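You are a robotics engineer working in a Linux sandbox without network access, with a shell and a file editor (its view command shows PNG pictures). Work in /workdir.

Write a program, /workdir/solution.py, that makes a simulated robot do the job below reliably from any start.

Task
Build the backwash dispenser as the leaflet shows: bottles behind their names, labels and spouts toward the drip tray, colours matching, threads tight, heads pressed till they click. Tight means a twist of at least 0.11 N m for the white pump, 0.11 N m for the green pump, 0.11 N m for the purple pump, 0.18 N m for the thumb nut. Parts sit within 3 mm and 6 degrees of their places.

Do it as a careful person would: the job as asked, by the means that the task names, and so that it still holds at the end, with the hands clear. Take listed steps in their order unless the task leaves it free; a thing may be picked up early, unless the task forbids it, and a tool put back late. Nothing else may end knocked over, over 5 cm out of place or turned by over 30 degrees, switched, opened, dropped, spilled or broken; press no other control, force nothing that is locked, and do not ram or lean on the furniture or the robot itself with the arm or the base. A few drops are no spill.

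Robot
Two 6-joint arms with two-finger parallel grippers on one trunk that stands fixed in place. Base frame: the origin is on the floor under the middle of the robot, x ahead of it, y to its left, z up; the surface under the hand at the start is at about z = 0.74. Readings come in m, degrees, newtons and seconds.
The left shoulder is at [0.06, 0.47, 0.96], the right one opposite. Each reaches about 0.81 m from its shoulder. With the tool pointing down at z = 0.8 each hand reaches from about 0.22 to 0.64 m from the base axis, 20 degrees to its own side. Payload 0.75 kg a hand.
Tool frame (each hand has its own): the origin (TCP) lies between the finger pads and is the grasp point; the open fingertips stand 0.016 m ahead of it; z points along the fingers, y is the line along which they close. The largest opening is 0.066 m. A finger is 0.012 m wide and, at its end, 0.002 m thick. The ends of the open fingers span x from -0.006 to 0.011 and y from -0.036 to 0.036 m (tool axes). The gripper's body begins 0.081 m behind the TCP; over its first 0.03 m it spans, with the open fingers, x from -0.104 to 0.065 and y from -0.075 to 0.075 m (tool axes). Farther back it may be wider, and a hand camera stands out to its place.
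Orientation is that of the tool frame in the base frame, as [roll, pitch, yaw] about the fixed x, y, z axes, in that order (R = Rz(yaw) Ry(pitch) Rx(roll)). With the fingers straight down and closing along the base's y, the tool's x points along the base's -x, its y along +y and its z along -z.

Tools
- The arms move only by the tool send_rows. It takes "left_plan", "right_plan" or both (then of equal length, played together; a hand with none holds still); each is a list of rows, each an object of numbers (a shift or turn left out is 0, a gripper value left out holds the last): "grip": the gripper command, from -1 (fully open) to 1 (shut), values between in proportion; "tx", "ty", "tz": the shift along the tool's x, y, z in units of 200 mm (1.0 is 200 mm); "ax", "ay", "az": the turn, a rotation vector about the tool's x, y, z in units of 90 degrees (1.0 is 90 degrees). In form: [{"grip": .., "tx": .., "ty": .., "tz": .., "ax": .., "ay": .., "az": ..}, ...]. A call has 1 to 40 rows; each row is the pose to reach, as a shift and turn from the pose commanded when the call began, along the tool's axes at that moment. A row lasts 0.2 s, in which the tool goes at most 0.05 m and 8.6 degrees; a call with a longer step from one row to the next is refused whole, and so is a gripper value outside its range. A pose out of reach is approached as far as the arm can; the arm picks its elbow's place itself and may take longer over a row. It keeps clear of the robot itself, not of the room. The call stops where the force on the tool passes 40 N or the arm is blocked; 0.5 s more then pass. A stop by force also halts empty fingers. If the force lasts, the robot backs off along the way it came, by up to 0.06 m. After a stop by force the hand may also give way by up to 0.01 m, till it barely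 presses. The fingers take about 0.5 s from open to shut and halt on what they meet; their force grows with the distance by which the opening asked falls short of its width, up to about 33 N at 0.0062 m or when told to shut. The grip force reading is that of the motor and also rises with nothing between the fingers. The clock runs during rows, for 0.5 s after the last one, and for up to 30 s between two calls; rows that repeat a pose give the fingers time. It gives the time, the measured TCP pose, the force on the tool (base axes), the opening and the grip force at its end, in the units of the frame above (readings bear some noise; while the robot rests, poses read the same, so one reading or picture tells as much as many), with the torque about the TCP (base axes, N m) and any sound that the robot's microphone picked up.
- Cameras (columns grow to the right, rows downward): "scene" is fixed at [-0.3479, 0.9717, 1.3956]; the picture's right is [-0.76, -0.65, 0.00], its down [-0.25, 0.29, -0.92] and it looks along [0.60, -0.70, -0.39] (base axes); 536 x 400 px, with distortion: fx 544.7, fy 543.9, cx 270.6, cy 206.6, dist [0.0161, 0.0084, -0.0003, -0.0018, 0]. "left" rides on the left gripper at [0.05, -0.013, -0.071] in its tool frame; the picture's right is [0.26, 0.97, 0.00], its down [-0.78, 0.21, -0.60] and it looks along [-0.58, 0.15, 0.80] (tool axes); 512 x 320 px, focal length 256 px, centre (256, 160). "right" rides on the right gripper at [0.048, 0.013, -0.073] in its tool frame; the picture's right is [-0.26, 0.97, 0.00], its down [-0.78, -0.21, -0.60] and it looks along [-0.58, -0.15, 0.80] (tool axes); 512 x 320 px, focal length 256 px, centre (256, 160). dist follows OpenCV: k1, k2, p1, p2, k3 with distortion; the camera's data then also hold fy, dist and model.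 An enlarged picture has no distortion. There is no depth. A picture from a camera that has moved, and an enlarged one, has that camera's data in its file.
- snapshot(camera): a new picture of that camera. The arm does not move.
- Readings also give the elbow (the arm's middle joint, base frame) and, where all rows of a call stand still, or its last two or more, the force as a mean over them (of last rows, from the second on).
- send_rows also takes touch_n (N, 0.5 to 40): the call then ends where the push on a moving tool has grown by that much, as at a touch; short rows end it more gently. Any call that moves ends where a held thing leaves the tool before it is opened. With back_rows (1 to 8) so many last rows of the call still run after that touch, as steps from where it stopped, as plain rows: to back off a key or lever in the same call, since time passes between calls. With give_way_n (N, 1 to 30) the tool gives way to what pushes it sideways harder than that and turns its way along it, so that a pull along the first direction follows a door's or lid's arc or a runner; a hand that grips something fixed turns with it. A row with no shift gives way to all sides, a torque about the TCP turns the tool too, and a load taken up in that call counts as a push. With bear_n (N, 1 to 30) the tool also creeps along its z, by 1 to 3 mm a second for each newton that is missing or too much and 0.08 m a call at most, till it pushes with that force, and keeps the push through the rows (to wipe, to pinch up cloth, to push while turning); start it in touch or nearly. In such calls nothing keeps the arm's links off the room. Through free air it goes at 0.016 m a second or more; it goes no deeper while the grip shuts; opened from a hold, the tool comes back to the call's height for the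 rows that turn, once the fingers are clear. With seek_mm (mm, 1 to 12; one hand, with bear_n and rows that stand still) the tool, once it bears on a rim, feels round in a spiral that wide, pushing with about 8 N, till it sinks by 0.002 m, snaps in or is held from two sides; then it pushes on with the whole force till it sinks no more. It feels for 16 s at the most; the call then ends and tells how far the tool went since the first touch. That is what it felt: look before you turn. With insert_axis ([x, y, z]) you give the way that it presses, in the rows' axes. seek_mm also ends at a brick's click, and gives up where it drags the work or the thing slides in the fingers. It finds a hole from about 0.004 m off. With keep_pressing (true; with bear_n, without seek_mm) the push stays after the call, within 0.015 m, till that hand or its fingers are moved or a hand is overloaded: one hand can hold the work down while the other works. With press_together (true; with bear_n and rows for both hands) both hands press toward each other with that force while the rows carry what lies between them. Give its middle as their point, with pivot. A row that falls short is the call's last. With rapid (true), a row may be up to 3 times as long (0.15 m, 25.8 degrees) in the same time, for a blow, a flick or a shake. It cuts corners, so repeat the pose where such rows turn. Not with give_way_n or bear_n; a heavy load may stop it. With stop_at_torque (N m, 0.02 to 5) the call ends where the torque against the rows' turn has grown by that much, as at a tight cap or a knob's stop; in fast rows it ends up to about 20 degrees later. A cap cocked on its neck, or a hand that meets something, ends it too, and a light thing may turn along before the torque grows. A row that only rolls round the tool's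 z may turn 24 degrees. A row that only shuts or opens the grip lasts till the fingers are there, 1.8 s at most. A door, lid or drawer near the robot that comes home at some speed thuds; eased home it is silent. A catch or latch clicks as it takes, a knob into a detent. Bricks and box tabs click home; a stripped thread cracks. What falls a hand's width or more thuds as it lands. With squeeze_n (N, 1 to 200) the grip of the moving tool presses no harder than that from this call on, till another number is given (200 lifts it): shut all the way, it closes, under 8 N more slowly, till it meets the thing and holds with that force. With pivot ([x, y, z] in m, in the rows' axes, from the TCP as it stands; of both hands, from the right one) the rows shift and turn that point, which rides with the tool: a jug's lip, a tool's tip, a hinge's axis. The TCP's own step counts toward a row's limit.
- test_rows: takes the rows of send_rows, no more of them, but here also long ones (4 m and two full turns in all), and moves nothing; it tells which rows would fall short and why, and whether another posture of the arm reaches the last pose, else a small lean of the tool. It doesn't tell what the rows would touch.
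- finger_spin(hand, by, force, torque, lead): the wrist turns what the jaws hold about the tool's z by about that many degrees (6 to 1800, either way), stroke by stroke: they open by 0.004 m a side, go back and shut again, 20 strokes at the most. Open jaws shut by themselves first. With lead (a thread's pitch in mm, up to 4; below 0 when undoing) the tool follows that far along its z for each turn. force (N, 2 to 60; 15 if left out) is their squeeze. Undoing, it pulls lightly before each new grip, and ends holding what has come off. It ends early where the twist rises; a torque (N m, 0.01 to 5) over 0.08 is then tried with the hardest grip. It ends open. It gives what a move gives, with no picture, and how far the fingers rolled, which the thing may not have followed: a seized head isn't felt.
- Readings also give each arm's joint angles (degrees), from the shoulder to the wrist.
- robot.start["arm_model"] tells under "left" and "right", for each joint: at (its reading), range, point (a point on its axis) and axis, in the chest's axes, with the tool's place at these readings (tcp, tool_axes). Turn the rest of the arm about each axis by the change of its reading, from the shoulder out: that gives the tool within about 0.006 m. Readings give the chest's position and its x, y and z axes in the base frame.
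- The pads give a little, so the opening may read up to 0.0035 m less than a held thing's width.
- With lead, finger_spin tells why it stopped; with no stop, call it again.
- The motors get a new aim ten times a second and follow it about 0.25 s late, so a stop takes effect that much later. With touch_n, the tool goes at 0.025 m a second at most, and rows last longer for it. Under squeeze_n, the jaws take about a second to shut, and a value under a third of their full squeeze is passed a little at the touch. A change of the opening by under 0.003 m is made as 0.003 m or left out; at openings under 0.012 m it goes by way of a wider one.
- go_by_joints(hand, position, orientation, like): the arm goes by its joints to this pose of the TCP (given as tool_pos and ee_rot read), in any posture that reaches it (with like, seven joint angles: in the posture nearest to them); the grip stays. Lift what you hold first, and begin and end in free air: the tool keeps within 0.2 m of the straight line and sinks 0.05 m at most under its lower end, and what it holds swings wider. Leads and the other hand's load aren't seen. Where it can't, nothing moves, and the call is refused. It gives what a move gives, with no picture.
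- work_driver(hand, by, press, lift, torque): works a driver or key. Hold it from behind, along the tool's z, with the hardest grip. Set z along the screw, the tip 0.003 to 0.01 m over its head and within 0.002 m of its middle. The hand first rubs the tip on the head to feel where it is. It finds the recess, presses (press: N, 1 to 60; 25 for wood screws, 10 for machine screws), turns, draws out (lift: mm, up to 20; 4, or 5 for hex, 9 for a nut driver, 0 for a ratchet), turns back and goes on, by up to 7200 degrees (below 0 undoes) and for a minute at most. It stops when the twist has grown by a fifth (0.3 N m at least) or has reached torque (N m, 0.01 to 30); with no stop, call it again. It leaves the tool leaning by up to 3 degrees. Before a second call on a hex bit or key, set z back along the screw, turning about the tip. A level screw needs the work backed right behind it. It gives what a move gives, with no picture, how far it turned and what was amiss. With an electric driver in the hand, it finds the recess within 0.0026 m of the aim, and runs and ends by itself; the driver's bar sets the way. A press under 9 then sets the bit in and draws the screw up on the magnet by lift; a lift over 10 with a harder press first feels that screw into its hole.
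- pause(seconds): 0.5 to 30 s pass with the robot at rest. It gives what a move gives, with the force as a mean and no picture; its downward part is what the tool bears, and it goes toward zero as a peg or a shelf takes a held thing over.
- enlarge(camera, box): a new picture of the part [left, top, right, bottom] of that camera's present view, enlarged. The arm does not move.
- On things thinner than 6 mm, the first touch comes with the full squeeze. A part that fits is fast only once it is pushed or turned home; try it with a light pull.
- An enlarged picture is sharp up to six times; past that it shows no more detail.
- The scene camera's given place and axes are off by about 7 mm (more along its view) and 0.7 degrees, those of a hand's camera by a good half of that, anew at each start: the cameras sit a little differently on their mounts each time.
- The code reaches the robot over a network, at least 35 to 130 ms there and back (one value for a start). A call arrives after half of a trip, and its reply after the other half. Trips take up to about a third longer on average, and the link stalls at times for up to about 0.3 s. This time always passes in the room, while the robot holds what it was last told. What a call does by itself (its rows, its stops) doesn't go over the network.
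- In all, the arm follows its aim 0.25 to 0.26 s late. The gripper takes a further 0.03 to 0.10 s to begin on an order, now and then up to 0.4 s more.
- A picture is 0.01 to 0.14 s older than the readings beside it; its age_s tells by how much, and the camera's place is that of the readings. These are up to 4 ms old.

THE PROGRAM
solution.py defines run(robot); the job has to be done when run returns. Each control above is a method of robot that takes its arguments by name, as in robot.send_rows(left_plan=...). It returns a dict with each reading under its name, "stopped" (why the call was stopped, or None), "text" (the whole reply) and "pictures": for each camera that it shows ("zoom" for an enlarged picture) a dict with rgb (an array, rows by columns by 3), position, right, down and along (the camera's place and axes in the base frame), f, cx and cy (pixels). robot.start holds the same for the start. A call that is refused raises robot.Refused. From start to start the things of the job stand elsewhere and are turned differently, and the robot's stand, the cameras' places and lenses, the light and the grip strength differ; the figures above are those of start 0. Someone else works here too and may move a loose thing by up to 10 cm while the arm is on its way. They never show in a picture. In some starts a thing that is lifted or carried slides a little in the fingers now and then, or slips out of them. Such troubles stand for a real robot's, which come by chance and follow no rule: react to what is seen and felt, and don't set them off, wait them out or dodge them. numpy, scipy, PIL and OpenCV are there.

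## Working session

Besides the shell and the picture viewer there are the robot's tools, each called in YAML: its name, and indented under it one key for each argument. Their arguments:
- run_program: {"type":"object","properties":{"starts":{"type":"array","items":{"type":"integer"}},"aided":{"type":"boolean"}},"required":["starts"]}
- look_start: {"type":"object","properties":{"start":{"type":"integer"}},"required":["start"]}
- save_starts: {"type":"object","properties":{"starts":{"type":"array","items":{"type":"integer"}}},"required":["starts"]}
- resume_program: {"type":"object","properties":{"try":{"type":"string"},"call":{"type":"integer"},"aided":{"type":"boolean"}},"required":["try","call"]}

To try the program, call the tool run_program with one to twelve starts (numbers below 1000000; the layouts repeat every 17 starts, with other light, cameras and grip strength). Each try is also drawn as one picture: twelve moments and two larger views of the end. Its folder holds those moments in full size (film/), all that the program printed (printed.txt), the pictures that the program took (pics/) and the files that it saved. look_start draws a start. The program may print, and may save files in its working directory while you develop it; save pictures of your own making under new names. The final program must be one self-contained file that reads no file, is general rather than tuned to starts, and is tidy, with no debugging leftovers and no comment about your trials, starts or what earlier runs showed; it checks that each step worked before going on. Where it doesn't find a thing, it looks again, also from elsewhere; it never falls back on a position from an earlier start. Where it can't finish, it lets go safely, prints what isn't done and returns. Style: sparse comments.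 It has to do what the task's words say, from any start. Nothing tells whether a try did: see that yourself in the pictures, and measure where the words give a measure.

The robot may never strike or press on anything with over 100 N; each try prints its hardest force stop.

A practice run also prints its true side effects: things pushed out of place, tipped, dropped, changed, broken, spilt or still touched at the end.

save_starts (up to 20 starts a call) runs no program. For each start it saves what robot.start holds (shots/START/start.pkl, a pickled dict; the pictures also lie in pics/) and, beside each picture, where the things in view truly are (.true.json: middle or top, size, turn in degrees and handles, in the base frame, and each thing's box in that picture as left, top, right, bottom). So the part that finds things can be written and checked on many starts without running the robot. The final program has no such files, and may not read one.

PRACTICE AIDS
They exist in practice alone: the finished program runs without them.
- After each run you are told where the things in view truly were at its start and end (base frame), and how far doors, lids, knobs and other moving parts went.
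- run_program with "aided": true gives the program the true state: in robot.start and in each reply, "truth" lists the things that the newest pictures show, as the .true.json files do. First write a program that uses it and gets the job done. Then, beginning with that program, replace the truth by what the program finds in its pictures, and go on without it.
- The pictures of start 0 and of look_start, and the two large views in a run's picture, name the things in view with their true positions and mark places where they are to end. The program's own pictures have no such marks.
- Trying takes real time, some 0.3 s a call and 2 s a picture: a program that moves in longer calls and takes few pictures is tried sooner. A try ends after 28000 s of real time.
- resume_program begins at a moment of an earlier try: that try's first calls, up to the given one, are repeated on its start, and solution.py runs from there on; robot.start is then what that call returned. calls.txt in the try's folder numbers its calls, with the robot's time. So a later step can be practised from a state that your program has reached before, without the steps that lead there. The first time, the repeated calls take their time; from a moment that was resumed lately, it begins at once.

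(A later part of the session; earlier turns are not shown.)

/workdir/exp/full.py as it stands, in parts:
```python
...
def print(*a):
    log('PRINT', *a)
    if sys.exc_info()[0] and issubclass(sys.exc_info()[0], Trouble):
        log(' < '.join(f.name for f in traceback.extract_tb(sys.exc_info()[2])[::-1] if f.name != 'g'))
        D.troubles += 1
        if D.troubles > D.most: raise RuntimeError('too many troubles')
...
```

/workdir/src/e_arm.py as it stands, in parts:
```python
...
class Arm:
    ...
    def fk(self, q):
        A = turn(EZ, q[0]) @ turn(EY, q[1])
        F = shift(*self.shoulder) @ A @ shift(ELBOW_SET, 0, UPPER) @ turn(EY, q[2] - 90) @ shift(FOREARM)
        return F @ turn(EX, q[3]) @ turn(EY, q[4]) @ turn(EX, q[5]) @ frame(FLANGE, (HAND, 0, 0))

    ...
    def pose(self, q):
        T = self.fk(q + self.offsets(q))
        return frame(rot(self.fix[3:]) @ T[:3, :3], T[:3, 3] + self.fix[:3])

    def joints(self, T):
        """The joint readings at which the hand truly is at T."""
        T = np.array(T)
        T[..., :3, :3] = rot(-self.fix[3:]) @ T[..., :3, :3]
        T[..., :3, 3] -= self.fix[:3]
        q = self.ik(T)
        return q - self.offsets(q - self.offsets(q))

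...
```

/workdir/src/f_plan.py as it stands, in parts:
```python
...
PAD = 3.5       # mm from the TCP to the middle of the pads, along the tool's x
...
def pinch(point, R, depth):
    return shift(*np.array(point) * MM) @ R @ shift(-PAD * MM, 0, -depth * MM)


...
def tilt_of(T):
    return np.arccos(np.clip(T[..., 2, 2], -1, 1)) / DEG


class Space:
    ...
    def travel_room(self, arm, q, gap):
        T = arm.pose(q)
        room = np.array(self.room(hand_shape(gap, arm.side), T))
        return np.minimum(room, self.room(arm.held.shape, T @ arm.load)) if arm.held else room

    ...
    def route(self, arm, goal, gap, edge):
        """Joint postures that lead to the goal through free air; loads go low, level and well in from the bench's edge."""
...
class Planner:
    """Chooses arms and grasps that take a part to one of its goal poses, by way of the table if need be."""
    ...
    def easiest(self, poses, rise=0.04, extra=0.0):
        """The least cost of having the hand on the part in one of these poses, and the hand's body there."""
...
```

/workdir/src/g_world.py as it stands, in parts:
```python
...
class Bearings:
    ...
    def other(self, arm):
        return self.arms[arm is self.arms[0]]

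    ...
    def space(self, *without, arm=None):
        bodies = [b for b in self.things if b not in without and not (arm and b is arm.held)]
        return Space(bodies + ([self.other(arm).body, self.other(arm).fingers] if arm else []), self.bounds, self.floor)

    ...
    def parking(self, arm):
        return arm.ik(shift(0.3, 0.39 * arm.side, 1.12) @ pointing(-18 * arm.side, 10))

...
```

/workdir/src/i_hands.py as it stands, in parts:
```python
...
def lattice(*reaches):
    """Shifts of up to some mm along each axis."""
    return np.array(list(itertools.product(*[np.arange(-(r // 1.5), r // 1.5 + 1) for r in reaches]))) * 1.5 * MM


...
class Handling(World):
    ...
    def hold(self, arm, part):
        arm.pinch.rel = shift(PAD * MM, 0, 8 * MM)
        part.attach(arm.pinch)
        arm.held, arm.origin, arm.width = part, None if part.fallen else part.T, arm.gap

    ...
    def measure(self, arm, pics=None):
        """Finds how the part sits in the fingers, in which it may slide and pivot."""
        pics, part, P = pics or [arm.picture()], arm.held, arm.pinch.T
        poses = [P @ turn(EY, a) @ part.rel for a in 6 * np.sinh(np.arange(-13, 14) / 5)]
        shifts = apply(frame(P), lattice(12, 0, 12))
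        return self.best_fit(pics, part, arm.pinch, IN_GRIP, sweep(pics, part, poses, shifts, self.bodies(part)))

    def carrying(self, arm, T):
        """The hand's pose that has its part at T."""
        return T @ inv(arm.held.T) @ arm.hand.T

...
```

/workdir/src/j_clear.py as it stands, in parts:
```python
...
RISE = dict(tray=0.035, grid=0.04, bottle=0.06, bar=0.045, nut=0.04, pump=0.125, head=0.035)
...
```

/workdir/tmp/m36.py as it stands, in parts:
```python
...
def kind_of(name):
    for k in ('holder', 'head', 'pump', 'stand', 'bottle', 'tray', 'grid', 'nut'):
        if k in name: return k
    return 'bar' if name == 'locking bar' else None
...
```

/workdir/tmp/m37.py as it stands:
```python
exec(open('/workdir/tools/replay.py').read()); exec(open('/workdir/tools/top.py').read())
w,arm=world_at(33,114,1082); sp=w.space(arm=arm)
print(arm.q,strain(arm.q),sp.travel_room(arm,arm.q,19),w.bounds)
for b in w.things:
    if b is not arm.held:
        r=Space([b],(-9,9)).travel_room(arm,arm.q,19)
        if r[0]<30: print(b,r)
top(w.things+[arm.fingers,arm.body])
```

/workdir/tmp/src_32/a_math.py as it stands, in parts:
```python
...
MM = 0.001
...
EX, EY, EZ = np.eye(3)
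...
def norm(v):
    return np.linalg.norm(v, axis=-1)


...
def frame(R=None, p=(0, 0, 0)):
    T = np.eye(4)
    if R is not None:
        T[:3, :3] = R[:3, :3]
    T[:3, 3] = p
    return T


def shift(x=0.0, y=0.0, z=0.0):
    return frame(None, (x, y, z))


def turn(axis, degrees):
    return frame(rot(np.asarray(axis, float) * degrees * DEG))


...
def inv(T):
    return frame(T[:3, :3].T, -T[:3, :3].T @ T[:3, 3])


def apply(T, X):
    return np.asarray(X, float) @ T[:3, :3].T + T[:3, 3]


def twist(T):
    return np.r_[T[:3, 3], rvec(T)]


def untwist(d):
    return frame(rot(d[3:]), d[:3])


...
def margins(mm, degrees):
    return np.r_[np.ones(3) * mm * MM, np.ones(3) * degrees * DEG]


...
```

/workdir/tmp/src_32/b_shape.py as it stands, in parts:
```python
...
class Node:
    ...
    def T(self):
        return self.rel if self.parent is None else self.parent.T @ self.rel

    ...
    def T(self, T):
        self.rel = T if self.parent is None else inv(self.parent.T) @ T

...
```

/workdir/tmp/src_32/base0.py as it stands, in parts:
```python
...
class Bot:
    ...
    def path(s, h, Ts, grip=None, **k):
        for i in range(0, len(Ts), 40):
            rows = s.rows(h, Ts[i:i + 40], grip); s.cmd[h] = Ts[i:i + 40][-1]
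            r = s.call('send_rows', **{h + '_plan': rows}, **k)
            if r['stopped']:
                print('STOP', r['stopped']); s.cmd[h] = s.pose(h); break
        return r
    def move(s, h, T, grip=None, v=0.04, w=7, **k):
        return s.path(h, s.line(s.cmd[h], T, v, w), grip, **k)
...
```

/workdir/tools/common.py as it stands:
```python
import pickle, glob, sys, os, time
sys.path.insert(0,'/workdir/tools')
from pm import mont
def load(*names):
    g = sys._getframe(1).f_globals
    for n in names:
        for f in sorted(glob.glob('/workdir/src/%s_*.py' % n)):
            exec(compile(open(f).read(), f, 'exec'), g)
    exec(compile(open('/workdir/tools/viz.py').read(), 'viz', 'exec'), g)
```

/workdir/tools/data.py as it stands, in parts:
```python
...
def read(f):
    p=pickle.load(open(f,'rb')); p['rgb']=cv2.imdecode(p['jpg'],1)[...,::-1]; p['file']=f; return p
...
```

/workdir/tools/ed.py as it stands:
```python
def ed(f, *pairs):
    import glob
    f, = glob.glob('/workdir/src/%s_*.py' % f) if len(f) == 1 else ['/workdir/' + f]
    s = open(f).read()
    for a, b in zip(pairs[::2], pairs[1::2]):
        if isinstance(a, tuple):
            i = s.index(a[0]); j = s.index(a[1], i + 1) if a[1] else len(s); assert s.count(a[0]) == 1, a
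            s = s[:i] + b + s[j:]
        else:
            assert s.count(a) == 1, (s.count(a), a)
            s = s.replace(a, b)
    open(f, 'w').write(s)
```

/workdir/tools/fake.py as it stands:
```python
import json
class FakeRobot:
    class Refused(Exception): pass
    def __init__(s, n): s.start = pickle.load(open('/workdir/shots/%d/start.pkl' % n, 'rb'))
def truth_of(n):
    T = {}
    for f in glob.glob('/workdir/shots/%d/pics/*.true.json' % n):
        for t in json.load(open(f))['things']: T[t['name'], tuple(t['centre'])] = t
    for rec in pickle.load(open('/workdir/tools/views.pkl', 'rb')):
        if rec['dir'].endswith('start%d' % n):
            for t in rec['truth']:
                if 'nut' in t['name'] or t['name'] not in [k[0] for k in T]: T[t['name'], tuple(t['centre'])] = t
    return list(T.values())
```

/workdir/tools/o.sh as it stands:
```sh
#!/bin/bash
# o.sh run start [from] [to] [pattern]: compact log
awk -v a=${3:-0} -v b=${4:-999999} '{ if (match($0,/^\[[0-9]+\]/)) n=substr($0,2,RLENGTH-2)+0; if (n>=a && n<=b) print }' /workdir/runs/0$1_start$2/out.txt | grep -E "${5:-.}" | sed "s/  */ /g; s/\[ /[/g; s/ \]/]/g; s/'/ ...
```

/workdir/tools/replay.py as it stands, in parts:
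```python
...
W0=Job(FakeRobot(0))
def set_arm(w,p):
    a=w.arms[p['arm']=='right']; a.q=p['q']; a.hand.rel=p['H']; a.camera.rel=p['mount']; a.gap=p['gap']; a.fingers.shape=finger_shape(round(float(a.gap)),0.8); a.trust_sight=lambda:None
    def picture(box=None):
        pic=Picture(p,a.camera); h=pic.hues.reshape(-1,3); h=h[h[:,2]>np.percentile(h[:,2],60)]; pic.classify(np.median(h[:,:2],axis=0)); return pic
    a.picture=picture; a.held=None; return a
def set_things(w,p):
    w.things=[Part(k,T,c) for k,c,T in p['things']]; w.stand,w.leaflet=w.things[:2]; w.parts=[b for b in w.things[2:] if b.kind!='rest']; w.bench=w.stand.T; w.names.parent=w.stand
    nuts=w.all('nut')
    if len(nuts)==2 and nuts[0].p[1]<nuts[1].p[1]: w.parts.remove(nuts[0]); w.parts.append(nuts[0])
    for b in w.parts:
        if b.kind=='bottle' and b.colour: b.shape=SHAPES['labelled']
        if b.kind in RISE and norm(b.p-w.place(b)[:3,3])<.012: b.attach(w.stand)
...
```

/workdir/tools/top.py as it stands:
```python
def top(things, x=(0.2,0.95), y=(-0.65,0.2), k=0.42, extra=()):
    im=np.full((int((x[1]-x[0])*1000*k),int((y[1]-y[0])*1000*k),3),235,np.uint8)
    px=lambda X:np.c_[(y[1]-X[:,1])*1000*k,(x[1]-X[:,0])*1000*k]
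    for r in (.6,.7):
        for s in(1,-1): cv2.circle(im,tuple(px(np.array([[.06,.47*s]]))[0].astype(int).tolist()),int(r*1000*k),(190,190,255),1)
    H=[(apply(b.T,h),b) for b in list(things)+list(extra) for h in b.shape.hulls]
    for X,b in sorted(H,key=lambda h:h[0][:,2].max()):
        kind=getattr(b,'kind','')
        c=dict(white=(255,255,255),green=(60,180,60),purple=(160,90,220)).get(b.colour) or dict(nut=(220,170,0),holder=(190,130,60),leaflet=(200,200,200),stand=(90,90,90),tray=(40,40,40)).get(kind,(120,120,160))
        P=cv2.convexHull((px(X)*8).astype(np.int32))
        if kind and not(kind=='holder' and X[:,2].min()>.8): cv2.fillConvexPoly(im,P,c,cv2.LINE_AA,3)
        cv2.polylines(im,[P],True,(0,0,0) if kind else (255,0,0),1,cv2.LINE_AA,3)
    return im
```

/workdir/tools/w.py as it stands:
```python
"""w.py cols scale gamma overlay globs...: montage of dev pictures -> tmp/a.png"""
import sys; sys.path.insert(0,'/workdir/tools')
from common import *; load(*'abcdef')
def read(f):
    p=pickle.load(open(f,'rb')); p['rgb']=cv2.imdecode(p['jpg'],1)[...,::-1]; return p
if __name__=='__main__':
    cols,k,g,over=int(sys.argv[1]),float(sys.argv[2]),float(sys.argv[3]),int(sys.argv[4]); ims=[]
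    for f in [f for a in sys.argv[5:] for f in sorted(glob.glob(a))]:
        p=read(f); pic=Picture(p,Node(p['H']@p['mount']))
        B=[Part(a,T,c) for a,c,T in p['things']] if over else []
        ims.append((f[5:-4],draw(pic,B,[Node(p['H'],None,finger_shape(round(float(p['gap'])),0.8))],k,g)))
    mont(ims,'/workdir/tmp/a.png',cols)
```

```bash
cd /workdir && cat >> tmp/m37.py <<'E'
planner = Planner(w.arms, arm.held, w.space(arm.held))
stops, costs = w.stops(arm.held, ())
c,hand = planner.easiest(stops, extra=costs); goal=hand.T@arm.load
q=arm.joints(w.carrying(arm, shift(z=0.045) @ goal)); print(c,q,goal[:3,3])
for s in np.linspace(0,1,16): qq=arm.q+s*(q-arm.q); print(qq.round(),sp.travel_room(arm,qq,19),arm.pose(qq)[:3,3])
t=time.time()
try: print(np.array(sp.route(arm,q,19,w.inland)).round())
except Trouble as e: print(e)
print(time.time()-t)
E
python tmp/m37.py; python tools/w.py 2 1.3 1 1 'runs/033_start114/p0107[48]w.pkl' 'runs/033_start114/p0108[24]w.pkl' 'runs/033_start114/p01073w.pkl'
```

```text
[15.27 61.84 44.43  5.72 29.01 -7.79] 2.54241923839953 [ 8.95 43.22] (np.float64(-0.5268900186111793), np.float64(0.7852915417580167))
holder [ 8.95 43.22]
0.8338359311993336 [  20.04   28.83  110.75   71.01   40.42 -120.94] [ 0.44 -0.18  0.76]
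[15. 62. 44.  6. 29. -8.] [ 8.95 43.22] [ 0.75 -0.27  0.82]
[ 16.  60.  49.  10.  30. -15.] [ 3.25 36.59] [ 0.74 -0.26  0.81]
[ 16.  57.  53.  14.  31. -23.] [ 0.99 31.1 ] [ 0.72 -0.26  0.81]
[ 16.  55.  58.  19.  31. -30.] [ 0.59 26.75] [ 0.7  -0.25  0.8 ]
[ 17.  53.  62.  23.  32. -38.] [ 6.52 23.52] [ 0.68 -0.24  0.8 ]
[ 17.  51.  67.  27.  33. -46.] [10.87 21.37] [ 0.66 -0.24  0.8 ]
[ 17.  49.  71.  32.  34. -53.] [12.14 20.26] [ 0.64 -0.23  0.8 ]
[ 17.  46.  75.  36.  34. -61.] [ 3.25 20.12] [ 0.62 -0.22  0.8 ]
[ 18.  44.  80.  41.  35. -68.] [ 2.15 20.9 ] [ 0.6  -0.22  0.8 ]
[ 18.  42.  84.  45.  36. -76.] [ 3.58 22.52] [ 0.58 -0.21  0.8 ]
[ 18.  40.  89.  49.  37. -83.] [10.99 24.9 ] [ 0.55 -0.21  0.8 ]
[ 19.  38.  93.  54.  37. -91.] [18.55 27.96] [ 0.53 -0.2   0.81]
[ 19.  35.  97.  58.  38. -98.] [29.54 31.59] [ 0.51 -0.2   0.81]
[  19.   33.  102.   62.   39. -106.] [30.   35.71] [ 0.49 -0.2   0.81]
[  20.   31.  106.   67.   40. -113.] [30.   40.22] [ 0.47 -0.2   0.82]
[  20.   29.  111.   71.   40. -121.] [30. 45.] [ 0.45 -0.2   0.82]
the right arm finds no free way
4.180407762527466
```

```bash
cd /workdir && cat tmp/m25.py tools/data.py; ls shots | tr '\n' ' '; cat tools/slips.py | head -5; python tools/slips.py 31 32 33 2>&1 | tail -20
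```

```text
import sys,traceback; sys.path.insert(0,'tools')
src=open('tmp/m23.py').read().replace("load(*'abcdefghij')","load(*'abcdefghijkl')").replace('Dry(Fetching)','Dry(Job)').replace('a,g,gap)','a,g)')
exec(src[:src.index("if __name__")])
def draw_stand(s,goal):
    s.s+=' TOW%.0f/%.0f'%((s.stand.p-goal.p)[0]/MM,yaw_of(inv(s.stand.T)@goal.T))
    for a in s.arms:
        post=np.array([ROW,a.side*POST,0])*MM; step=apply(goal.T,post)-apply(s.stand.T,post)
        if s.post_grasp(a,step) is None: s.s+='!'
    s.stand.T=goal.T
Dry.draw_stand=draw_stand
for n in map(int,sys.argv[1:]):
    w=world(n); t0=time.time(); w.s='%.3f %.3f'%tuple(w.stand.p[:2])
    for name,step,*a in list(w.agenda())[1:]:
        try:
            if step==w.install:
                try: w.bring(*a)
                finally: w.drop(); a[0].T=w.place(*a); a[0].attach(w.stand)
            elif step==w.screw: r=w.wrench(*a); w.s+=' <%s%d>'%(r[0].name[0],r[2])
            elif step in (w.tow,w.clear_stand): step(*a)
        except Trouble as e: w.s+=' [%s]'%e
    w.return_holder()
    print(n,w.s,'%.0fs'%(time.time()-t0),flush=True)
"""exec after load(): access to dev runs"""
_d=open('/workdir/exp/dev.py').read()
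exec(_d[_d.index('def ps('):_d.index('def note_truth')])
exec(open('/workdir/tools/fake.py').read())
cv2.setNumThreads(1)
def read(f):
    p=pickle.load(open(f,'rb')); p['rgb']=cv2.imdecode(p['jpg'],1)[...,::-1]; p['file']=f; return p
SURVEYS={int(d.split('start')[1])%17:d for d in sorted(glob.glob('/workdir/runs/01[123]_*'))}
def log_of(d): return pickle.load(open(d+'/log.pkl','rb'))
def true_parts(d, pumps=False):
    return [Part(kind_of(t['name']),true_pose(t),colour_of(t['name'])) for t in log_of(d)['truth'].values() if abs(t['centre'][1])<0.68 and kind_of(t['name']) not in (None,) + (() if pumps else ('pump',))]
def big_of(f):
    """the tour view f stitched from its 3x3 tiles, as picture data"""
    k=int(f[-10:-5]); p=read(f); Z=[read(f[:-10]+'%05dz.pkl'%(k+1+i)) for i in range(9)]; K=3
    big=np.zeros((320*K,512*K,3),np.uint8)
    for z in Z:
        s=p['f']*K/z['f']; M=np.array([[s,0,p['cx']*K-.5-s*(z['cx']-.5)],[0,s,p['cy']*K-.5-s*(z['cy']-.5)]])
        im=cv2.warpAffine(z['rgb'],M,big.shape[1::-1],flags=cv2.INTER_CUBIC,borderMode=cv2.BORDER_REPLICATE); l,t,r,b=np.array(z['box'])*K; A=im[t:b,l:r]
        B=p['rgb'][t//K:b//K,l//K:r//K]; a=cv2.resize(A,B.shape[1::-1],interpolation=cv2.INTER_AREA); m=(a.max(2)<250)&(B.mean(2)>.7*np.percentile(B.mean(2),95))
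        big[t:b,l:r]=np.clip(A*(np.median(B[m]/(a[m]+.5),axis=0) if m.sum()>20 else B.mean()/a.mean()),0,255)
    return dict(p,rgb=big,f=p['f']*K,cx=p['cx']*K,cy=p['cy']*K)
def replay_calibration(n, cls):
    """a world calibrated from the stored stand views of layout n; also gives those views"""
    d=SURVEYS[n]; w=cls(FakeRobot(n)); ns=[int(l[1:l.index(']')]) for l in open(d+'/out.txt') if 'sight_stand' in l]; views=[]; cache='/workdir/tmp/cal%d.pkl'%n
    for a in w.arms: a.update=lambda a=a: setattr(a.hand,'rel',a.pose(a.q))
    for k in ns:
        z=glob.glob(d+'/p%05dz.pkl'%k); p=read(d+'/p%05dw.pkl'%(k-len(z))); a=w.arms[p['arm']=='right']; views.append(p)
        a.q=p['q']; a.update(); a.camera.rel=p['mount']; a.enlarge=lambda *x:[Picture(read(f),a.camera) for f in z]
        if not os.path.exists(cache): w.sight_stand(a,Picture(p,a.camera),30 if w.sightings else 120)
        del a.enlarge
    if not os.path.exists(cache): pickle.dump((w.stand.T,[(a.errors,a.casts) for a in w.arms]),open(cache,'wb'))
    w.stand.T,E=pickle.load(open(cache,'rb')); w.bench=w.stand.T
    for a,e in zip(w.arms,E): a.errors,a.casts=e
    return w,views
def stage(w,f):
    """makes the arm's camera show the stored tour view f"""
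    p=read(f); a=w.arms[p['arm']=='right']; a.q=p['q']; a.fix=np.zeros(6); a.update(); big=[]
    def call(name,camera,box=None):
        if box is None: return dict(pictures={camera:p})
        if not big: big.append(big_of(f))
        l,t,r,b=box; s=512/(r-l); M=np.array([[s/3,0,(0.5/3-l)*s-.5],[0,s/3,(0.5/3-t)*s-.5]])
        return dict(pictures=dict(zoom=dict(rgb=cv2.warpAffine(cv2.GaussianBlur(big[0]['rgb'],(0,0),max(.3,1.2/s)),M,(512,320),flags=cv2.INTER_CUBIC),f=p['f']*s,cx=(p['cx']-l)*s,cy=(p['cy']-t)*s)))
    w.link.call=call; return a
0 1 10 11 12 13 14 15 16 2 3 4 5 6 7 8 9 import pickle,numpy as np,sys,glob,re
for d in sorted(sum([glob.glob('/workdir/runs/0%s_start*'%r) for r in sys.argv[1:]],[])):
    try: L=pickle.load(open(d+'/log.pkl','rb'))['calls']
    except Exception: continue
    txt=open(d+'/out.txt').read()
/031_start69 460 ('459', 'bar') z 62 gap 0.0 None
/031_start72 164 ('161', 'grid') z 230 gap 0.0 thud
032_start101 147 ('146', 'grid') z 80 gap 0.0 None
032_start101 264 ('261', 'white bottle') z 229 gap 0.0 None
032_start101 397 ('394', 'green bottle') z 280 gap 0.0 thud
/032_start87 355 ('354', 'green bottle') z 153 gap 0.0 None
/032_start89 1225 ('1033', 'white pump') z 159 gap 0.0111 None
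/032_start95 443 ('440', 'nut') z 192 gap 0.0 thud
033_start104 1177 ('1176', 'white pump') z 71 gap 0.0 None
```

```bash
cd /workdir && cp -r src tmp/src_33 && cat tools/fake.py tmp/m23.py && W=200 tools/o.sh 33 105 200 290 | grep -v "measure\|find_stand" | head -40
```

```text
import json
class FakeRobot:
    class Refused(Exception): pass
    def __init__(s, n): s.start = pickle.load(open('/workdir/shots/%d/start.pkl' % n, 'rb'))
def truth_of(n):
    T = {}
    for f in glob.glob('/workdir/shots/%d/pics/*.true.json' % n):
        for t in json.load(open(f))['things']: T[t['name'], tuple(t['centre'])] = t
    for rec in pickle.load(open('/workdir/tools/views.pkl', 'rb')):
        if rec['dir'].endswith('start%d' % n):
            for t in rec['truth']:
                if 'nut' in t['name'] or t['name'] not in [k[0] for k in T]: T[t['name'], tuple(t['centre'])] = t
    return list(T.values())
import sys,traceback; sys.path.insert(0,'tools')
from common import *; load(*'abcdefghij'); exec(open('tools/data.py').read())
class Dry(Fetching):
    s=''
    def take(s,p,m): s.s+=int(m.cost>4.5 or p.kind in('bar','pump'))*(' %s%s:%s%.0f'%(p.kind[:2],(p.colour or ' ')[0].strip(),m.arm.name[0].upper(),m.cost)); s.p=p; a=m.arm; s.was=a.hand.rel; a.hand.rel=p.T@m.grasp; a.gap=m.width-1; s.hold(a,p); return True
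    def lift(s,a,h): pass
    def inspect(s,p): s.rough.discard(p)
    def seek_label(s,p): return True
    def put_down(s,a,g): s.drop(); s.p.T=g; s.p.fallen=s.p.kind!='pump' and tilt_of(g)>45; s.s+='>'
    def drop(s):
        for a in s.arms:
            if a.held: a.held.attach(None); a.held=None; a.hand.rel=s.was
    def drag(s,h,goal):
        s.s+=' DRAG%.0f/%.0f'%(norm(goal[:3,3]-h.p)/MM,yaw_of(inv(h.T)@goal))
        for _ in range(4):
            pl=Planner(s.arms,h,s.space(h))
            ms=[(pl.along([glide(h.T,goal,sh*k/6) for k in range(7)]),sh) for sh in (1,.75,.5,.3)]
            m,sh=min(ms,key=lambda m:m[0].cost-25*m[1] if m[0] else np.inf)
            s.s+='(%s)'%(m and '%.0f'%m.cost)
            if not m or sh==1: break
            h.T=m.goal
        h.T=goal
def world(n):
    w,_=replay_calibration(n,Dry); T=list(log_of(SURVEYS[n])['truth'].values())
    w.things=[Part(k,P,c) for k,c,P in pickle.load(open('tmp/things%d.pkl'%n,'rb'))]; w.stand=w.things[0]; w.floor=TABLE
    w.things=[b for b in w.things if b.kind not in('bottle','nut')]+[Part(kind_of(t['name']),true_pose(t),colour_of(t['name'])) for t in T if kind_of(t['name']) in('bottle','nut') and abs(t['centre'][1])<.68]
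    if n==9: w.things[1].T=w.stand.T@shift(.17)
    w.parts=w.things[2:]
    bar=w.all('bar')[0]; bar.rel[2,3]=TABLE+.014; w.things.append(Part('rest',flat(*bar.p[:2],TABLE,yaw_of(bar.T))))
    w.bounds=min(w.stand.p[1]-.55,min(apply(p.T,p.shape.corners)[:,1].min() for p in w.parts)-.13),w.stand.p[1]+.7
    return w
if __name__=='__main__':
  for n in map(int,sys.argv[1:]):
    w=world(n); t0=time.time()
    try: w.clear_stand()
    except Trouble as e: w.s+=' [%s]'%e
    for kind in RISE:
        for p in w.all(kind):
            try: w.bring(p)
            except Trouble as e: w.s+=' [%s]'%e
            p.T=w.place(p); p.attach(w.stand)
    print(n,w.s,'%.0fs'%(time.time()-t0),flush=True)
[218] sink False [0.9 -0.4 4.7 0.5 3.3 0.1] [-12.6 -13.2 14.3]
[219] wiggle (([1.2, -0.6, 3. , -1.4, 1.9, -0.1]), array([1.7, -0.3, 11.7]))
[225] sink False [1.2 0.1 4.6 0.8 0.6 -0.1] [5.9 2.9 3.2]
[226] wiggle (([0.6, -0.1, 3.8, 0. , 0.2, -0.2]), array([-2.4, -2.1, 8.]))
[229] sight [-0.73 6.49 1.34 1.24 0.97 -0.22] sc 0.82 F [-2.4 -2.1 8.] err [-0.5 -0.1 -0.5] tilt 1
[236] sight [-0.26 7.36 -0.45 0.71 0.52 -0.12] sc 0.83 F [-0.7 0.5 -1.6] err [0.3 -1.6 -2.2] tilt 1
[245] sight [-0.46 5.47 0.16 0.37 1. -0.15] sc 0.87 F [5.6 3.2 -0.8] err [0.5 -0.2 -1.7] tilt 1
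[245] examine (False, grid)
[245] PRINT Trouble: the grid does not sit right.
[245] install < persist
[254] sight [-0.25 5.81 0.36 0.46 0.56 -0.14] sc 0.88 F [-5.1 -2.5 -0.4] err [0.4 -0.3 -1.5] tilt 1
[254] examine (False, grid)
[258] recheck (True, grid, False, [502. -37.7 757.5] yaw 177.0 tilt 1.9)
[258] plan ==== grid right cost 1.6 direct grasp [0. 41. 29.3] yaw -90.0 tilt 160.0 lean 20/20 q [37. 50. 66. 18. 50. 123.] [37. 52. 62. 19. 53. 124.]
[260] track (True, grid, 0.97 56, [0.59 -0.11 -0.19] mm [0.73 -1.68 0.01] deg, [0. 0. -0.04] mm [-0. 0. -0.] deg)
[262] track (True, grid, 0.96 49, [0.85 0.58 -0.42] mm [-0.14 -1.02 0.12] deg, [0.01 0. -0.02] mm [-0. 0. 0.] deg)
[264] take (True, grid, gap 13.0 of 14.0, [0.71 0.79 -0.77] mm [-0.33 -0.02 -0.16] deg)
[273] sight [-3.16 -3.57 45.8 -1.24 -2.39 0.06] sc 0.76 F [-4.8 -3.2 0.2] err [0.2 2.1 1.9] tilt 0
[277] sight [-1.38 1.56 20.28 1.47 3.14 -0.12] sc 0.79 F [6.3 3.9 -2.5] err [-0.3 -0.3 0.4] tilt 2
[286] sink False [2.1 0.1 15. 0.2 0.5 -0.1] [-1.3 -1.6 -0.1]
[287] wiggle (([-2.3, -3.1, 10.1, -0.8, 1.2, 0.2]), array([-1. , -0.7, -0.2]))
```

```bash
cd /workdir && W=120 tools/o.sh 33 105 165 217 | grep -v "measure\|find_stand\|track"; W=120 tools/o.sh 33 105 288 345 | grep -v "measure\|find_stand\|track" | head -20; grep -n "def tray_shape" -A32 src/c_models.py; for d in runs/03[23]_*; do awk '/plan ==== grid/{g=1} g&&/wiggle/{n++} /STEP install \(grid/{print FILENAME, n+0; exit}' $d/out.txt; done | sed 's/runs.//; s/.out.txt//' | tr '\n' ';'
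```

```text
[166] sink True [-0.3 0.4 0.7 -0.4 -0.8 -0.] [-0.6 -0.6 2.1]
[166] sink True [-0.3 0.4 0.7 -0.4 -0.8 -0.] [-0.6 -0.6 2.1]
[169] sight [0.37 0.13 -0.01 0.9 0.62 0.04] sc 0.92 F [-0.6 -0.6 2.1] err [-0.4 0.3 -0.8] tilt 1
[176] sight [0.51 0.37 -1.13 1. 0.16 0.04] sc 0.96 F [5.5 3.5 -3.1] err [-0.5 -1. -1.9] tilt 0
[176] STEP install (tray,) True ([0.505, -0.029, 0.761], [0.752, 0.77], -93.0, 0) clock 227.8 real 193
[176] checkpoint 176
[176] plan ==== grid right cost 1.9 direct grasp [0. 39.8 30.3] yaw -90.0 tilt 170.0 lean 10/10 q [55. 26. 115. 10. 29. 
[183] take (True, grid, gap 13.0 of 14.0, [1.52 1.02 -0.69] mm [0.08 -0.18 0.21] deg)
[192] sight [-4.22 1.89 34.74 0.14 0.96 -0.61] sc 0.83 F [-6.5 -5. -0.3] err [0.2 -0.3 -0.1] tilt 2
[196] sight [-1.36 -5.78 27.31 -1.29 -0.99 -0.] sc 0.79 F [-4.9 -5.2 0.3] err [0.3 5.8 2.5] tilt 2
[293] sink False [0.8 0.4 10.4 0.6 0.6 0.] [-0.5 -0.4 5.3]
[294] wiggle (([-0.2, -0.8, 9.6, -0.1, 0.4, -0.5]), array([2.8, 2.3, 6.5]))
[297] sight [0.63 1.12 7. 4.16 -3.91 -0.51] sc 0.82 F [2.8 2.3 6.5] err [0.5 -0.1 0.1] tilt 4
[302] sight [-0.4 -0.4 25.34 -0.02 2.41 -0.05] sc 0.83 F [1.3 0.3 1.2] err [-0.4 0.4 0.5] tilt 3
[320] sink False [1.4 0.1 9.9 0.2 0.5 -0.2] [-4. -3. 3.9]
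[321] wiggle (([2. , 0.2, 9.4, -0.1, 0.5, -0.3]), array([-2.5, -0.8, 7.5]))
[327] sink False [1.1 0.1 9.7 0.1 0.9 0.] [-4.4 -4. 8.6]
[328] wiggle (([2. , 1.1, 9.3, -0.2, 0.9, -0.1]), array([0.1, 0. , 11.6]))
[331] sight [-0.67 -0.4 8.66 1.09 -2.94 -0.13] sc 0.73 F [0.1 0. 11.6] err [0.1 -0.4 1.8] tilt 4
[337] sight [-0.55 2.27 20.87 3.35 3.63 0.26] sc 0.78 F [5. 3.2 -3.3] err [0.3 -0. 1.] tilt 4
[341] sight [-1.73 2.26 22.6 0.46 1.81 -0.04] sc 0.78 F [-5.5 -3.3 0.5] err [-0.5 -0.7 0.8] tilt 1
54:def tray_shape(s):
55-    s.paint(DARK, pm(12), (-98, -75, -40, 0, 40, 75, 98), 9)
56-    s.box(pm(23), pm(105), (0, 2.5))
57-    s.walls(pm(21), pm(103), (0, 16.5), 2)
58-    s.rect(pm(23.2), pm(105.1), 18.3, 1, 2.7, trim=3)
59-    s.rect(pm(23.2), pm(105.1), 0, -1, 2.7, weight=0.4, trim=3)
60-    for k in (-1, 1):
61-        s.edge((k * 21, -100, 16.5), (k * 21, 100, 16.5), (-k, 0, 1))
62-        s.edge((-18, k * 103, 16.5), (18, k * 103, 16.5), (0, -k, 1))
63-
64-
65-def grid_shape(s):
66-    s.paint(DARK, 0, (-39, -31, 31, 39), 23)
67-    s.paint(WHITE | DARK, pm(10), (-95, -65, 0, 65, 95), 12)
68-    s.box(pm(19), pm(101), (0, 14))
69-    s.rect(pm(19.1), pm(101), 14, 1)
70-    s.rect(pm(19.1), pm(101), 0, -1, 0.2, weight=0.5)
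71-    for y in (-35, 35):
72-        s.block(pm(7.5), pm(12, y), (14, 30.3), 3.7, pol=1, weight=2, foot=0.3)
73-    for x in (-14, -7, 0, 7, 14):
74-        s.rect(pm(2, x), pm(96.5), 14, pol=1, weight=0.15)
75-
76-
77-def nut_shape(s):
78-    s.paint(BRASS, pm(6), pm(6), 11)
79-    s.drum(4.6, 16.5, 13.7)
80-    s.drum(0, 4.6, 8, outline=0)
81-    s.ring(17, 13.7, up=1, radius=1.5)
82-    s.ring(4.6, 13.7, up=-1, weight=0.7)
83-    s.ring(17, 3.1, weight=2)
84-    s.ring(0, 3.1, weight=2)
85-    s.ring(0, 8, up=-1)
86-
032_start100 0;032_start101 0;032_start86 0;032_start87 0;032_start89 0;032_start94 0;032_start95 1;032_start97 1;032_start99 0;033_start103 1;033_start104 3;033_start105 6;033_start108 0;033_start109 0;033_start114 0;033_start115 0;033_start116 0;033_start118 0;
```

```bash
cd /workdir && python tools/w.py 3 0.95 0.8 1 'runs/033_start105/p0019[456]?.pkl' 'runs/033_start105/p0033[567]?.pkl'; W=120 tools/o.sh 33 115 270 350 | grep -v "measure\|find_stand\|track" | head -20;  W=120 tools/o.sh 33 104 150 290 | grep -A22 "==== grid" | grep -v "measure\|find_stand\|track" | head -20
```

```text
[275] sight [-0.15 0.31 0.13 0.02 -1.36 0.06] sc 0.93 F [7.2 -4. -2.1] err [-0.3 1.3 -0.6] tilt 0
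[275] STEP install (tray,) True ([0.512, 0.067, 0.761], [0.752, 0.77], -87.0, 0) clock 378.9 real 301
[275] checkpoint 275
[275] plan ==== grid left cost 1.7 direct grasp [0. -40.5 29.8] yaw 90.0 tilt 165.0 lean 15/15 q [-19. 22. 125. -29. 36.
[285] take (True, grid, gap 13.2 of 14.0, [0.69 -2.91 -2.32] mm [-0.21 0.13 0.05] deg)
[294] sight [-1.04 -12.23 25.15 4.73 -1.42 0.28] sc 0.61 F [-4.9 2.8 1.1] err [-4.2 16.3 -15.7] tilt 2
[298] sight [0. -5.46 16.12 -1.58 1.07 0.78] sc 0.65 F [-5.6 4.3 0.1] err [-4.4 21.9 -20.7] tilt 3
[308] sink True [-2. -0.1 -1.3 1.2 -0.3 -0.1] [-4.3 1.3 -0.4]
[308] sink True [-2. -0.1 -1.3 1.2 -0.3 -0.1] [-4.3 1.3 -0.4]
[311] sight [2.29 10.96 -4.92 4.84 0.27 0.18] sc 0.59 F [-4.3 1.3 -0.4] err [-3.8 13.2 -24.8] tilt 2
[318] sight [-2.35 11.87 8.01 0.18 -0.56 -0.18] sc 0.81 F [2.7 -1.7 -0.2] err [-1.2 10.8 0.2] tilt 3
[327] sight [-2.48 17.12 9.9 -0.04 1.05 -0.26] sc 0.82 F [3.9 -2.9 -0.7] err [-1.2 5.2 2.1] tilt 3
[327] examine (False, grid)
[327] PRINT Trouble: the grid does not sit right.
[327] install < persist
[336] sight [-2.42 20.72 8. -2.02 -0.19 -0.02] sc 0.88 F [-4. 2.4 1.1] err [-0.8 0.8 0.1] tilt 3
[336] examine (False, grid)
[340] recheck (True, grid, False, [515.7 47.4 765.5] yaw -177.6 tilt 4.0)
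[340] plan ==== grid left cost 1.6 direct grasp [0. -41.6 28.8] yaw 90.0 tilt 155.0 lean 22/25 q [-33. 52. 60. -25. 58. 
[349] take (True, grid, gap 13.2 of 14.0, [0.5 -0.03 0.59] mm [-0.25 0.16 -0.12] deg)
[160] plan ==== grid left cost 3.6 direct grasp [-0. 36.7 31.6] yaw 90.0 tilt 145.0 lean 35/35 q [4. 25. 130. -60. 41. 1
[167] take (True, grid, gap 13.0 of 14.0, [-0.55 0.79 -1.65] mm [0.02 -0.15 0.07] deg)
[176] sight [-0.2 0.68 31.07 1.45 0.99 1.19] sc 0.89 F [-7.2 4. 0.2] err [0.2 0.1 0.2] tilt 2
[180] sight [0.22 -1.8 25.05 -0.16 0.78 -0.11] sc 0.87 F [0.1 -0.6 1.1] err [-0.2 -0. 0.1] tilt 0
[190] sink False [2. -0.4 14. -0.4 0.4 0.] [4.1 -1.7 4.3]
[191] wiggle (([-1. , -0.1, 10.9, 0.4, 0.6, -0.3]), array([2.4, -2. , 2.7]))
[198] sink False [0.1 -1.2 9.1 0.3 -0.1 0.1] [0.6 -0.5 7.7]
[199] wiggle (([-0.9, -1.2, 9.2, -0.1, 0.3, -0.1]), array([1.4, 0.1, 9.4]))
[202] sight [-1.6 -0.66 7.96 3.78 1.15 -0.54] sc 0.90 F [1.4 0.1 9.4] err [0.3 -0.5 1.] tilt 4
[207] sight [-1.62 1.42 19.27 0.45 0.01 -0.04] sc 0.90 F [0.9 -0.1 -0.6] err [-0.2 0. 0.4] tilt 1
[213] sink False [-3.8 1. 16.7 -0.3 0.8 0.1] [-4.6 2.4 0.1]
[214] wiggle (([-4. , 2.3, 9.9, 0.1, 0.1, -0.3]), array([-3.3, 2. , 0.8]))
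[224] sink False [-0.4 -0.3 1.7 -0.4 -0.9 0.2] [-0.7 1.8 1.8]
```

View /workdir/tmp/a.png

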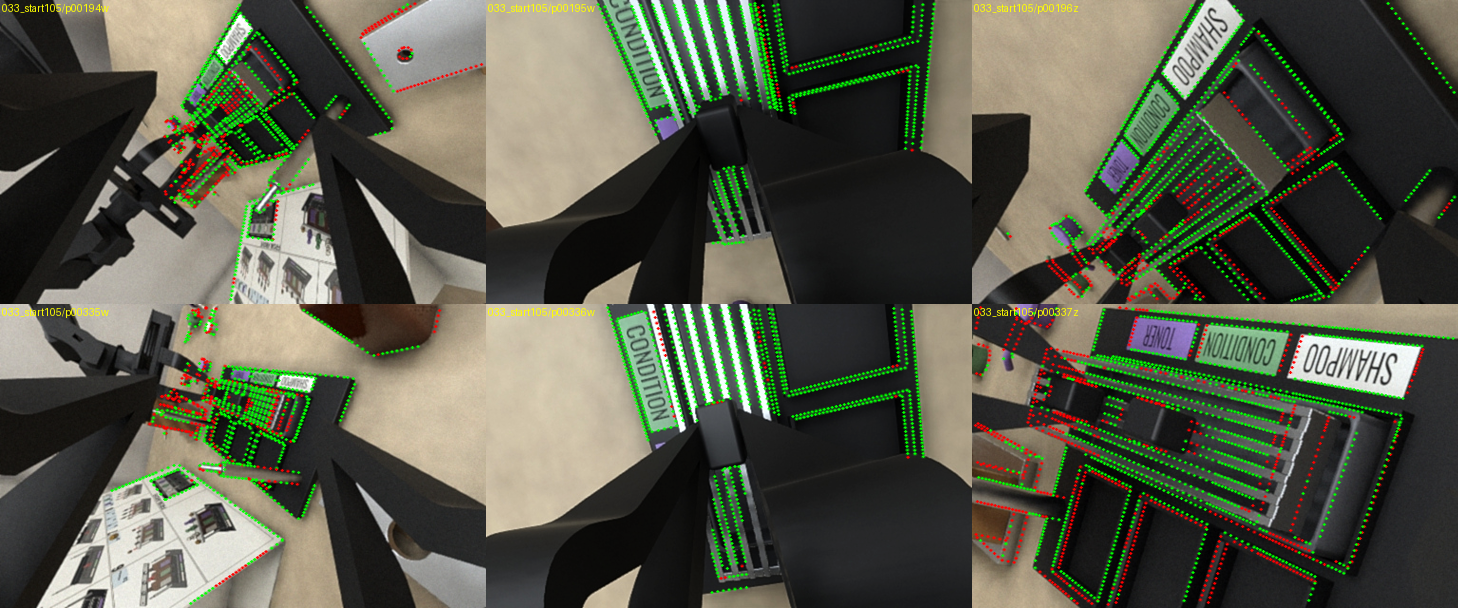

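```bash
cd /workdir && cat > tmp/ed41.py <<'E'
from ed import ed
ed('i', '''                self.hold(arm, part)
                return True''', '''                aside = apply(inv(arm.hand.T) @ part.T @ move.grasp, (PAD * MM, 0, 8 * MM))[1]
                part.T = shift(*-aside * arm.hand.T[:3, 1]) @ part.T
                self.hold(arm, part)
                return True''',
'''        shifts = apply(frame(P), lattice(12, 0, 12))''', '''        poses += [part.T @ turn(EZ, a) for a in range(-28, 29, 4) if part.kind in ('head', 'bottle')]
        shifts = apply(frame(P), lattice(12, 0, 12))''')
E
PYTHONPATH=tools python tmp/ed41.py; cat > tmp/m38.py <<'E'
# replays the own-camera measures of each hold in turn, with centring; arg 2: injected slide scale
exec(open('/workdir/tools/replay.py').read())
rng=np.random.default_rng(0); inj=float(sys.argv[2]); out=[]
for d in sorted(glob.glob(sys.argv[1])):
    txt=open(d+'/out.txt').read()
    for m in re.finditer(r"\[(\d+)\] take \(True, (?:\w+ )?(\w+), 'gap [^']*', '\[\s*(\S+)\s+(\S+)",txt):
        n=int(m[1]); f=d+'/p%05dw.pkl'%(n+2)
        if m[2]=='holder' or not os.path.exists(f): continue
        p=read(f)
        if not p['held']: continue
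        w=W0; arm=set_arm(w,p); set_things(w,p); o=w.other(arm); o.hand.rel=o.fk(w.parking(o)); part=w.things[p['held']]
        part.T=shift(*float(m[4])*MM*arm.hand.T[:3,1])@part.T; w.hold(arm,part); home=arm.pinch.rel
        arm.pinch.rel=home@untwist(inj*rng.normal(0,1,6)*margins((3,.2,3),(.3,6,.3)))
        s=w.measure(arm); e=twist(inv(home)@arm.pinch.rel)/margins(1,1)
        t=min([t for t in p['truth'] if kind_of(t['name'])==part.kind] or [dict(centre=0,tilt=-1)],key=lambda t:norm(t['centre']-part.middle))
        out.append((d[5:],n+2,part.kind,s,e,tilt_of(part.T),t['tilt']))
for kind in RISE:
    O=[o for o in out if o[2]==kind]; E=np.array([o[4] for o in O]); bad=(np.abs(E)>(5,2,5,4,5,4)).any(1)
    print(kind,len(E),'bad',bad.sum(),'mean',E[~bad].mean(0),'sd',E[~bad].std(0),'score',np.percentile([o[3] for o in O],(0,10,50)))
    for o in [o for o,b in zip(O,bad) if b][:4]: print('    ',*o[:2],'%.2f'%o[3],o[4].round(1),'%.0f'%o[5],o[6])
E
export OMP_NUM_THREADS=1; (python tmp/m38.py 'runs/03[23]_*' 0 > tmp/o1.txt 2>&1 & python tmp/m38.py 'runs/03[23]_*' 1 > tmp/o2.txt 2>&1; wait); cat tmp/o1.txt tmp/o2.txt
```

```text
tray 18 bad 0 mean [ 0.08  0.12 -0.02 -0.03  0.64 -0.14] sd [0.63 0.24 1.01 0.42 1.21 0.33] score [0.89 0.94 0.96]
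grid 20 bad 1 mean [ 0.34  0.02  0.21 -0.18 -0.05 -0.17] sd [0.99 0.24 1.32 0.45 1.08 0.37] score [0.74 0.76 0.87]
     033_start109 171 0.84 [-5.5  0.1  2.1  1.2  0.9  0.2] 1 0
bottle 71 bad 3 mean [ 0.13  0.09 -0.37  0.05  0.36  0.12] sd [0.6  0.2  0.74 0.8  0.67 0.86] score [0.79 0.87 0.92]
     032_start94 243 0.91 [ 1.2  0.3  1.1 -1.9  7.7 -0.2] 8 0
     032_start97 381 0.93 [ 9.9 -0.2 16.5  1.5  0.7  2.3] 1 0
     033_start108 239 0.93 [-10.2   0.   11.    0.2   0.5  -0. ] 1 0
bar 18 bad 0 mean [ 0.04  0.13  0.24  0.25 -0.15  0.15] sd [0.34 0.18 0.6  0.62 0.38 0.52] score [0.76 0.78 0.86]
nut 49 bad 9 mean [-0.06 -0.02 -0.25  0.02  0.06 -0.  ] sd [0.78 0.19 1.32 0.16 1.93 0.07] score [0.88 0.91 0.92]
     032_start100 497 0.90 [ 0.7  0.2 -2.7 -0.2 -6.3 -0.1] 7 1
     032_start100 545 0.93 [ 1.2 -0.1 -1.2 -0.1  7.2 -0.1] 7 0
     032_start86 479 0.92 [-1.8 -0.2  4.8 -0.2 10.  -0.1] 10 0
     032_start87 493 0.92 [-0.3  0.4 -0.2  0.1 -5.8  0. ] 7 1
pump 63 bad 5 mean [-0.36 -0.08  0.72 -0.01 -0.19 -0.08] sd [0.83 0.17 0.78 0.32 0.94 0.53] score [0.84 0.86 0.91]
     033_start103 1094 0.94 [  1.2  -0.3   0.5   2.4 -11.4  -1.4] 81 82
     033_start104 1041 0.89 [-1.7 -0.2  2.3  1.1 -5.3 -1.7] 78 82
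     033_start114 1082 0.92 [  8.9   0.1   2.1  -0.6 -33.4   0.3] 88 88
     033_start115 552 0.90 [-10.5   0.3   5.8   0.3  33.    0.2] 81 83
head 76 bad 8 mean [-0.16 -0.03  0.07 -0.17 -0.12 -0.06] sd [0.78 0.14 1.03 0.59 1.41 0.97] score [0.8  0.85 0.92]
     032_start100 1340 0.82 [  0.   -0.1   0.1  -0.3  -0.6 -15.5] 1 0
     032_start89 1306 0.94 [ 0.5  0.1 -2.1 -0.2  6.   0.4] 6 1
     032_start94 1470 0.82 [-4.6 -0.4  6.   0.7 -7.6 -0.8] 8 0
     032_start99 1480 0.89 [ 0.7  0.1 -2.1  2.3 -0.9  6.6] 2 4
tray 18 bad 6 mean [ 0.14  0.11  0.25 -0.06 -0.15 -0.04] sd [1.16 0.2  2.16 0.24 1.51 0.28] score [0.81 0.86 0.94]
     032_start87 125 0.93 [-1.6  0.9  6.9  0.5  5.5 -0.2] 5 2
     032_start99 143 0.86 [ -1.    0.6  12.6   1.3 -26.4   0. ] 26 1
     033_start104 130 0.88 [-2.1 -0.2  5.1 -1.3  1.5 -1. ] 2 1
     033_start108 114 0.96 [-6.5 -0.3 -4.   0.   0.7  0.2] 1 0
grid 20 bad 3 mean [ 0.13 -0.08  0.3  -0.11  0.12  0.03] sd [1.27 0.29 1.09 0.62 1.18 0.74] score [0.66 0.72 0.84]
     032_start101 167 0.78 [ 1.8 -0.2 -4.5  0.2 -9.3  0.9] 10 1
     033_start109 171 0.66 [ 0.8 -0.4  7.3  0.2  0.3 -0.1] 0 0
     033_start115 351 0.97 [-0.3  0.4  5.6 -0.7  3.3 -0.5] 3 4
bottle 71 bad 4 mean [ 0.13  0.11 -0.3  -0.14  0.58 -0.  ] sd [0.67 0.19 0.87 0.67 1.   0.76] score [0.61 0.86 0.92]
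     032_start89 221 0.89 [-1.2  0.6 -0.7 -0.6 -5.2  0.1] 6 1
     032_start97 381 0.61 [-9.7  0.4 -3.6  0.7  5.6 -0.4] 6 0
     033_start108 239 0.93 [-10.3   0.1  11.1   0.2   0.4  -0. ] 1 0
     033_start114 248 0.86 [ 0.4 -0.6 -0.6  4.8  0.8  3.9] 0 1
bar 18 bad 0 mean [ 0.07  0.11  0.37  0.2  -0.07  0.06] sd [0.38 0.19 0.66 0.58 0.42 0.47] score [0.78 0.79 0.85]
nut 49 bad 13 mean [-0.01 -0.01 -0.27 -0.02 -0.57 -0.08] sd [0.71 0.2  1.16 0.32 1.96 0.3 ] score [0.87 0.9  0.92]
     032_start100 497 0.90 [ 0.9  0.1 -2.8 -0.3 -5.1 -0.2] 5 1
     032_start100 545 0.93 [ 0.8 -0.2 -0.4 -0.7  6.9  0.1] 7 0
     032_start86 479 0.92 [-2.  -0.3  5.4 -0.7  9.7  0.3] 10 0
     032_start87 493 0.93 [-0.2  0.4 -0.6  0.  -6.5  0.2] 7 1
pump 63 bad 5 mean [-0.39 -0.09  0.74  0.04 -0.17 -0.13] sd [0.82 0.16 0.85 0.44 1.14 0.61] score [0.83 0.87 0.91]
     033_start103 1094 0.94 [ 0.8 -0.3 -0.1  2.5 -9.1 -1.3] 81 82
     033_start108 831 0.93 [  7.3   0.    3.4  -0.1 -28.8   0.4] 82 82
     033_start114 1082 0.93 [  8.1   0.1   1.8  -0.5 -30.    0.3] 88 88
     033_start115 552 0.89 [-7.1  0.2  3.8  0.1 20.2  0.1] 81 83
head 76 bad 6 mean [-0.17 -0.02  0.09 -0.15 -0.28 -0.05] sd [0.79 0.18 1.07 0.52 1.97 0.73] score [0.79 0.83 0.91]
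     032_start89 1306 0.93 [ 0.5  0.1 -2.2 -0.1  5.7  0.4] 6 1
     032_start94 1486 0.89 [ 0.6 -0.1 -0.9 -0.7 -5.5  0.8] 5 1
     032_start99 1480 0.85 [ 0.6  0.1 -1.6  0.7 -3.2  5. ] 4 4
     033_start104 1468 0.90 [ 2.   0.4 -0.3  0.3 -6.9 -1.7] 7 1
```

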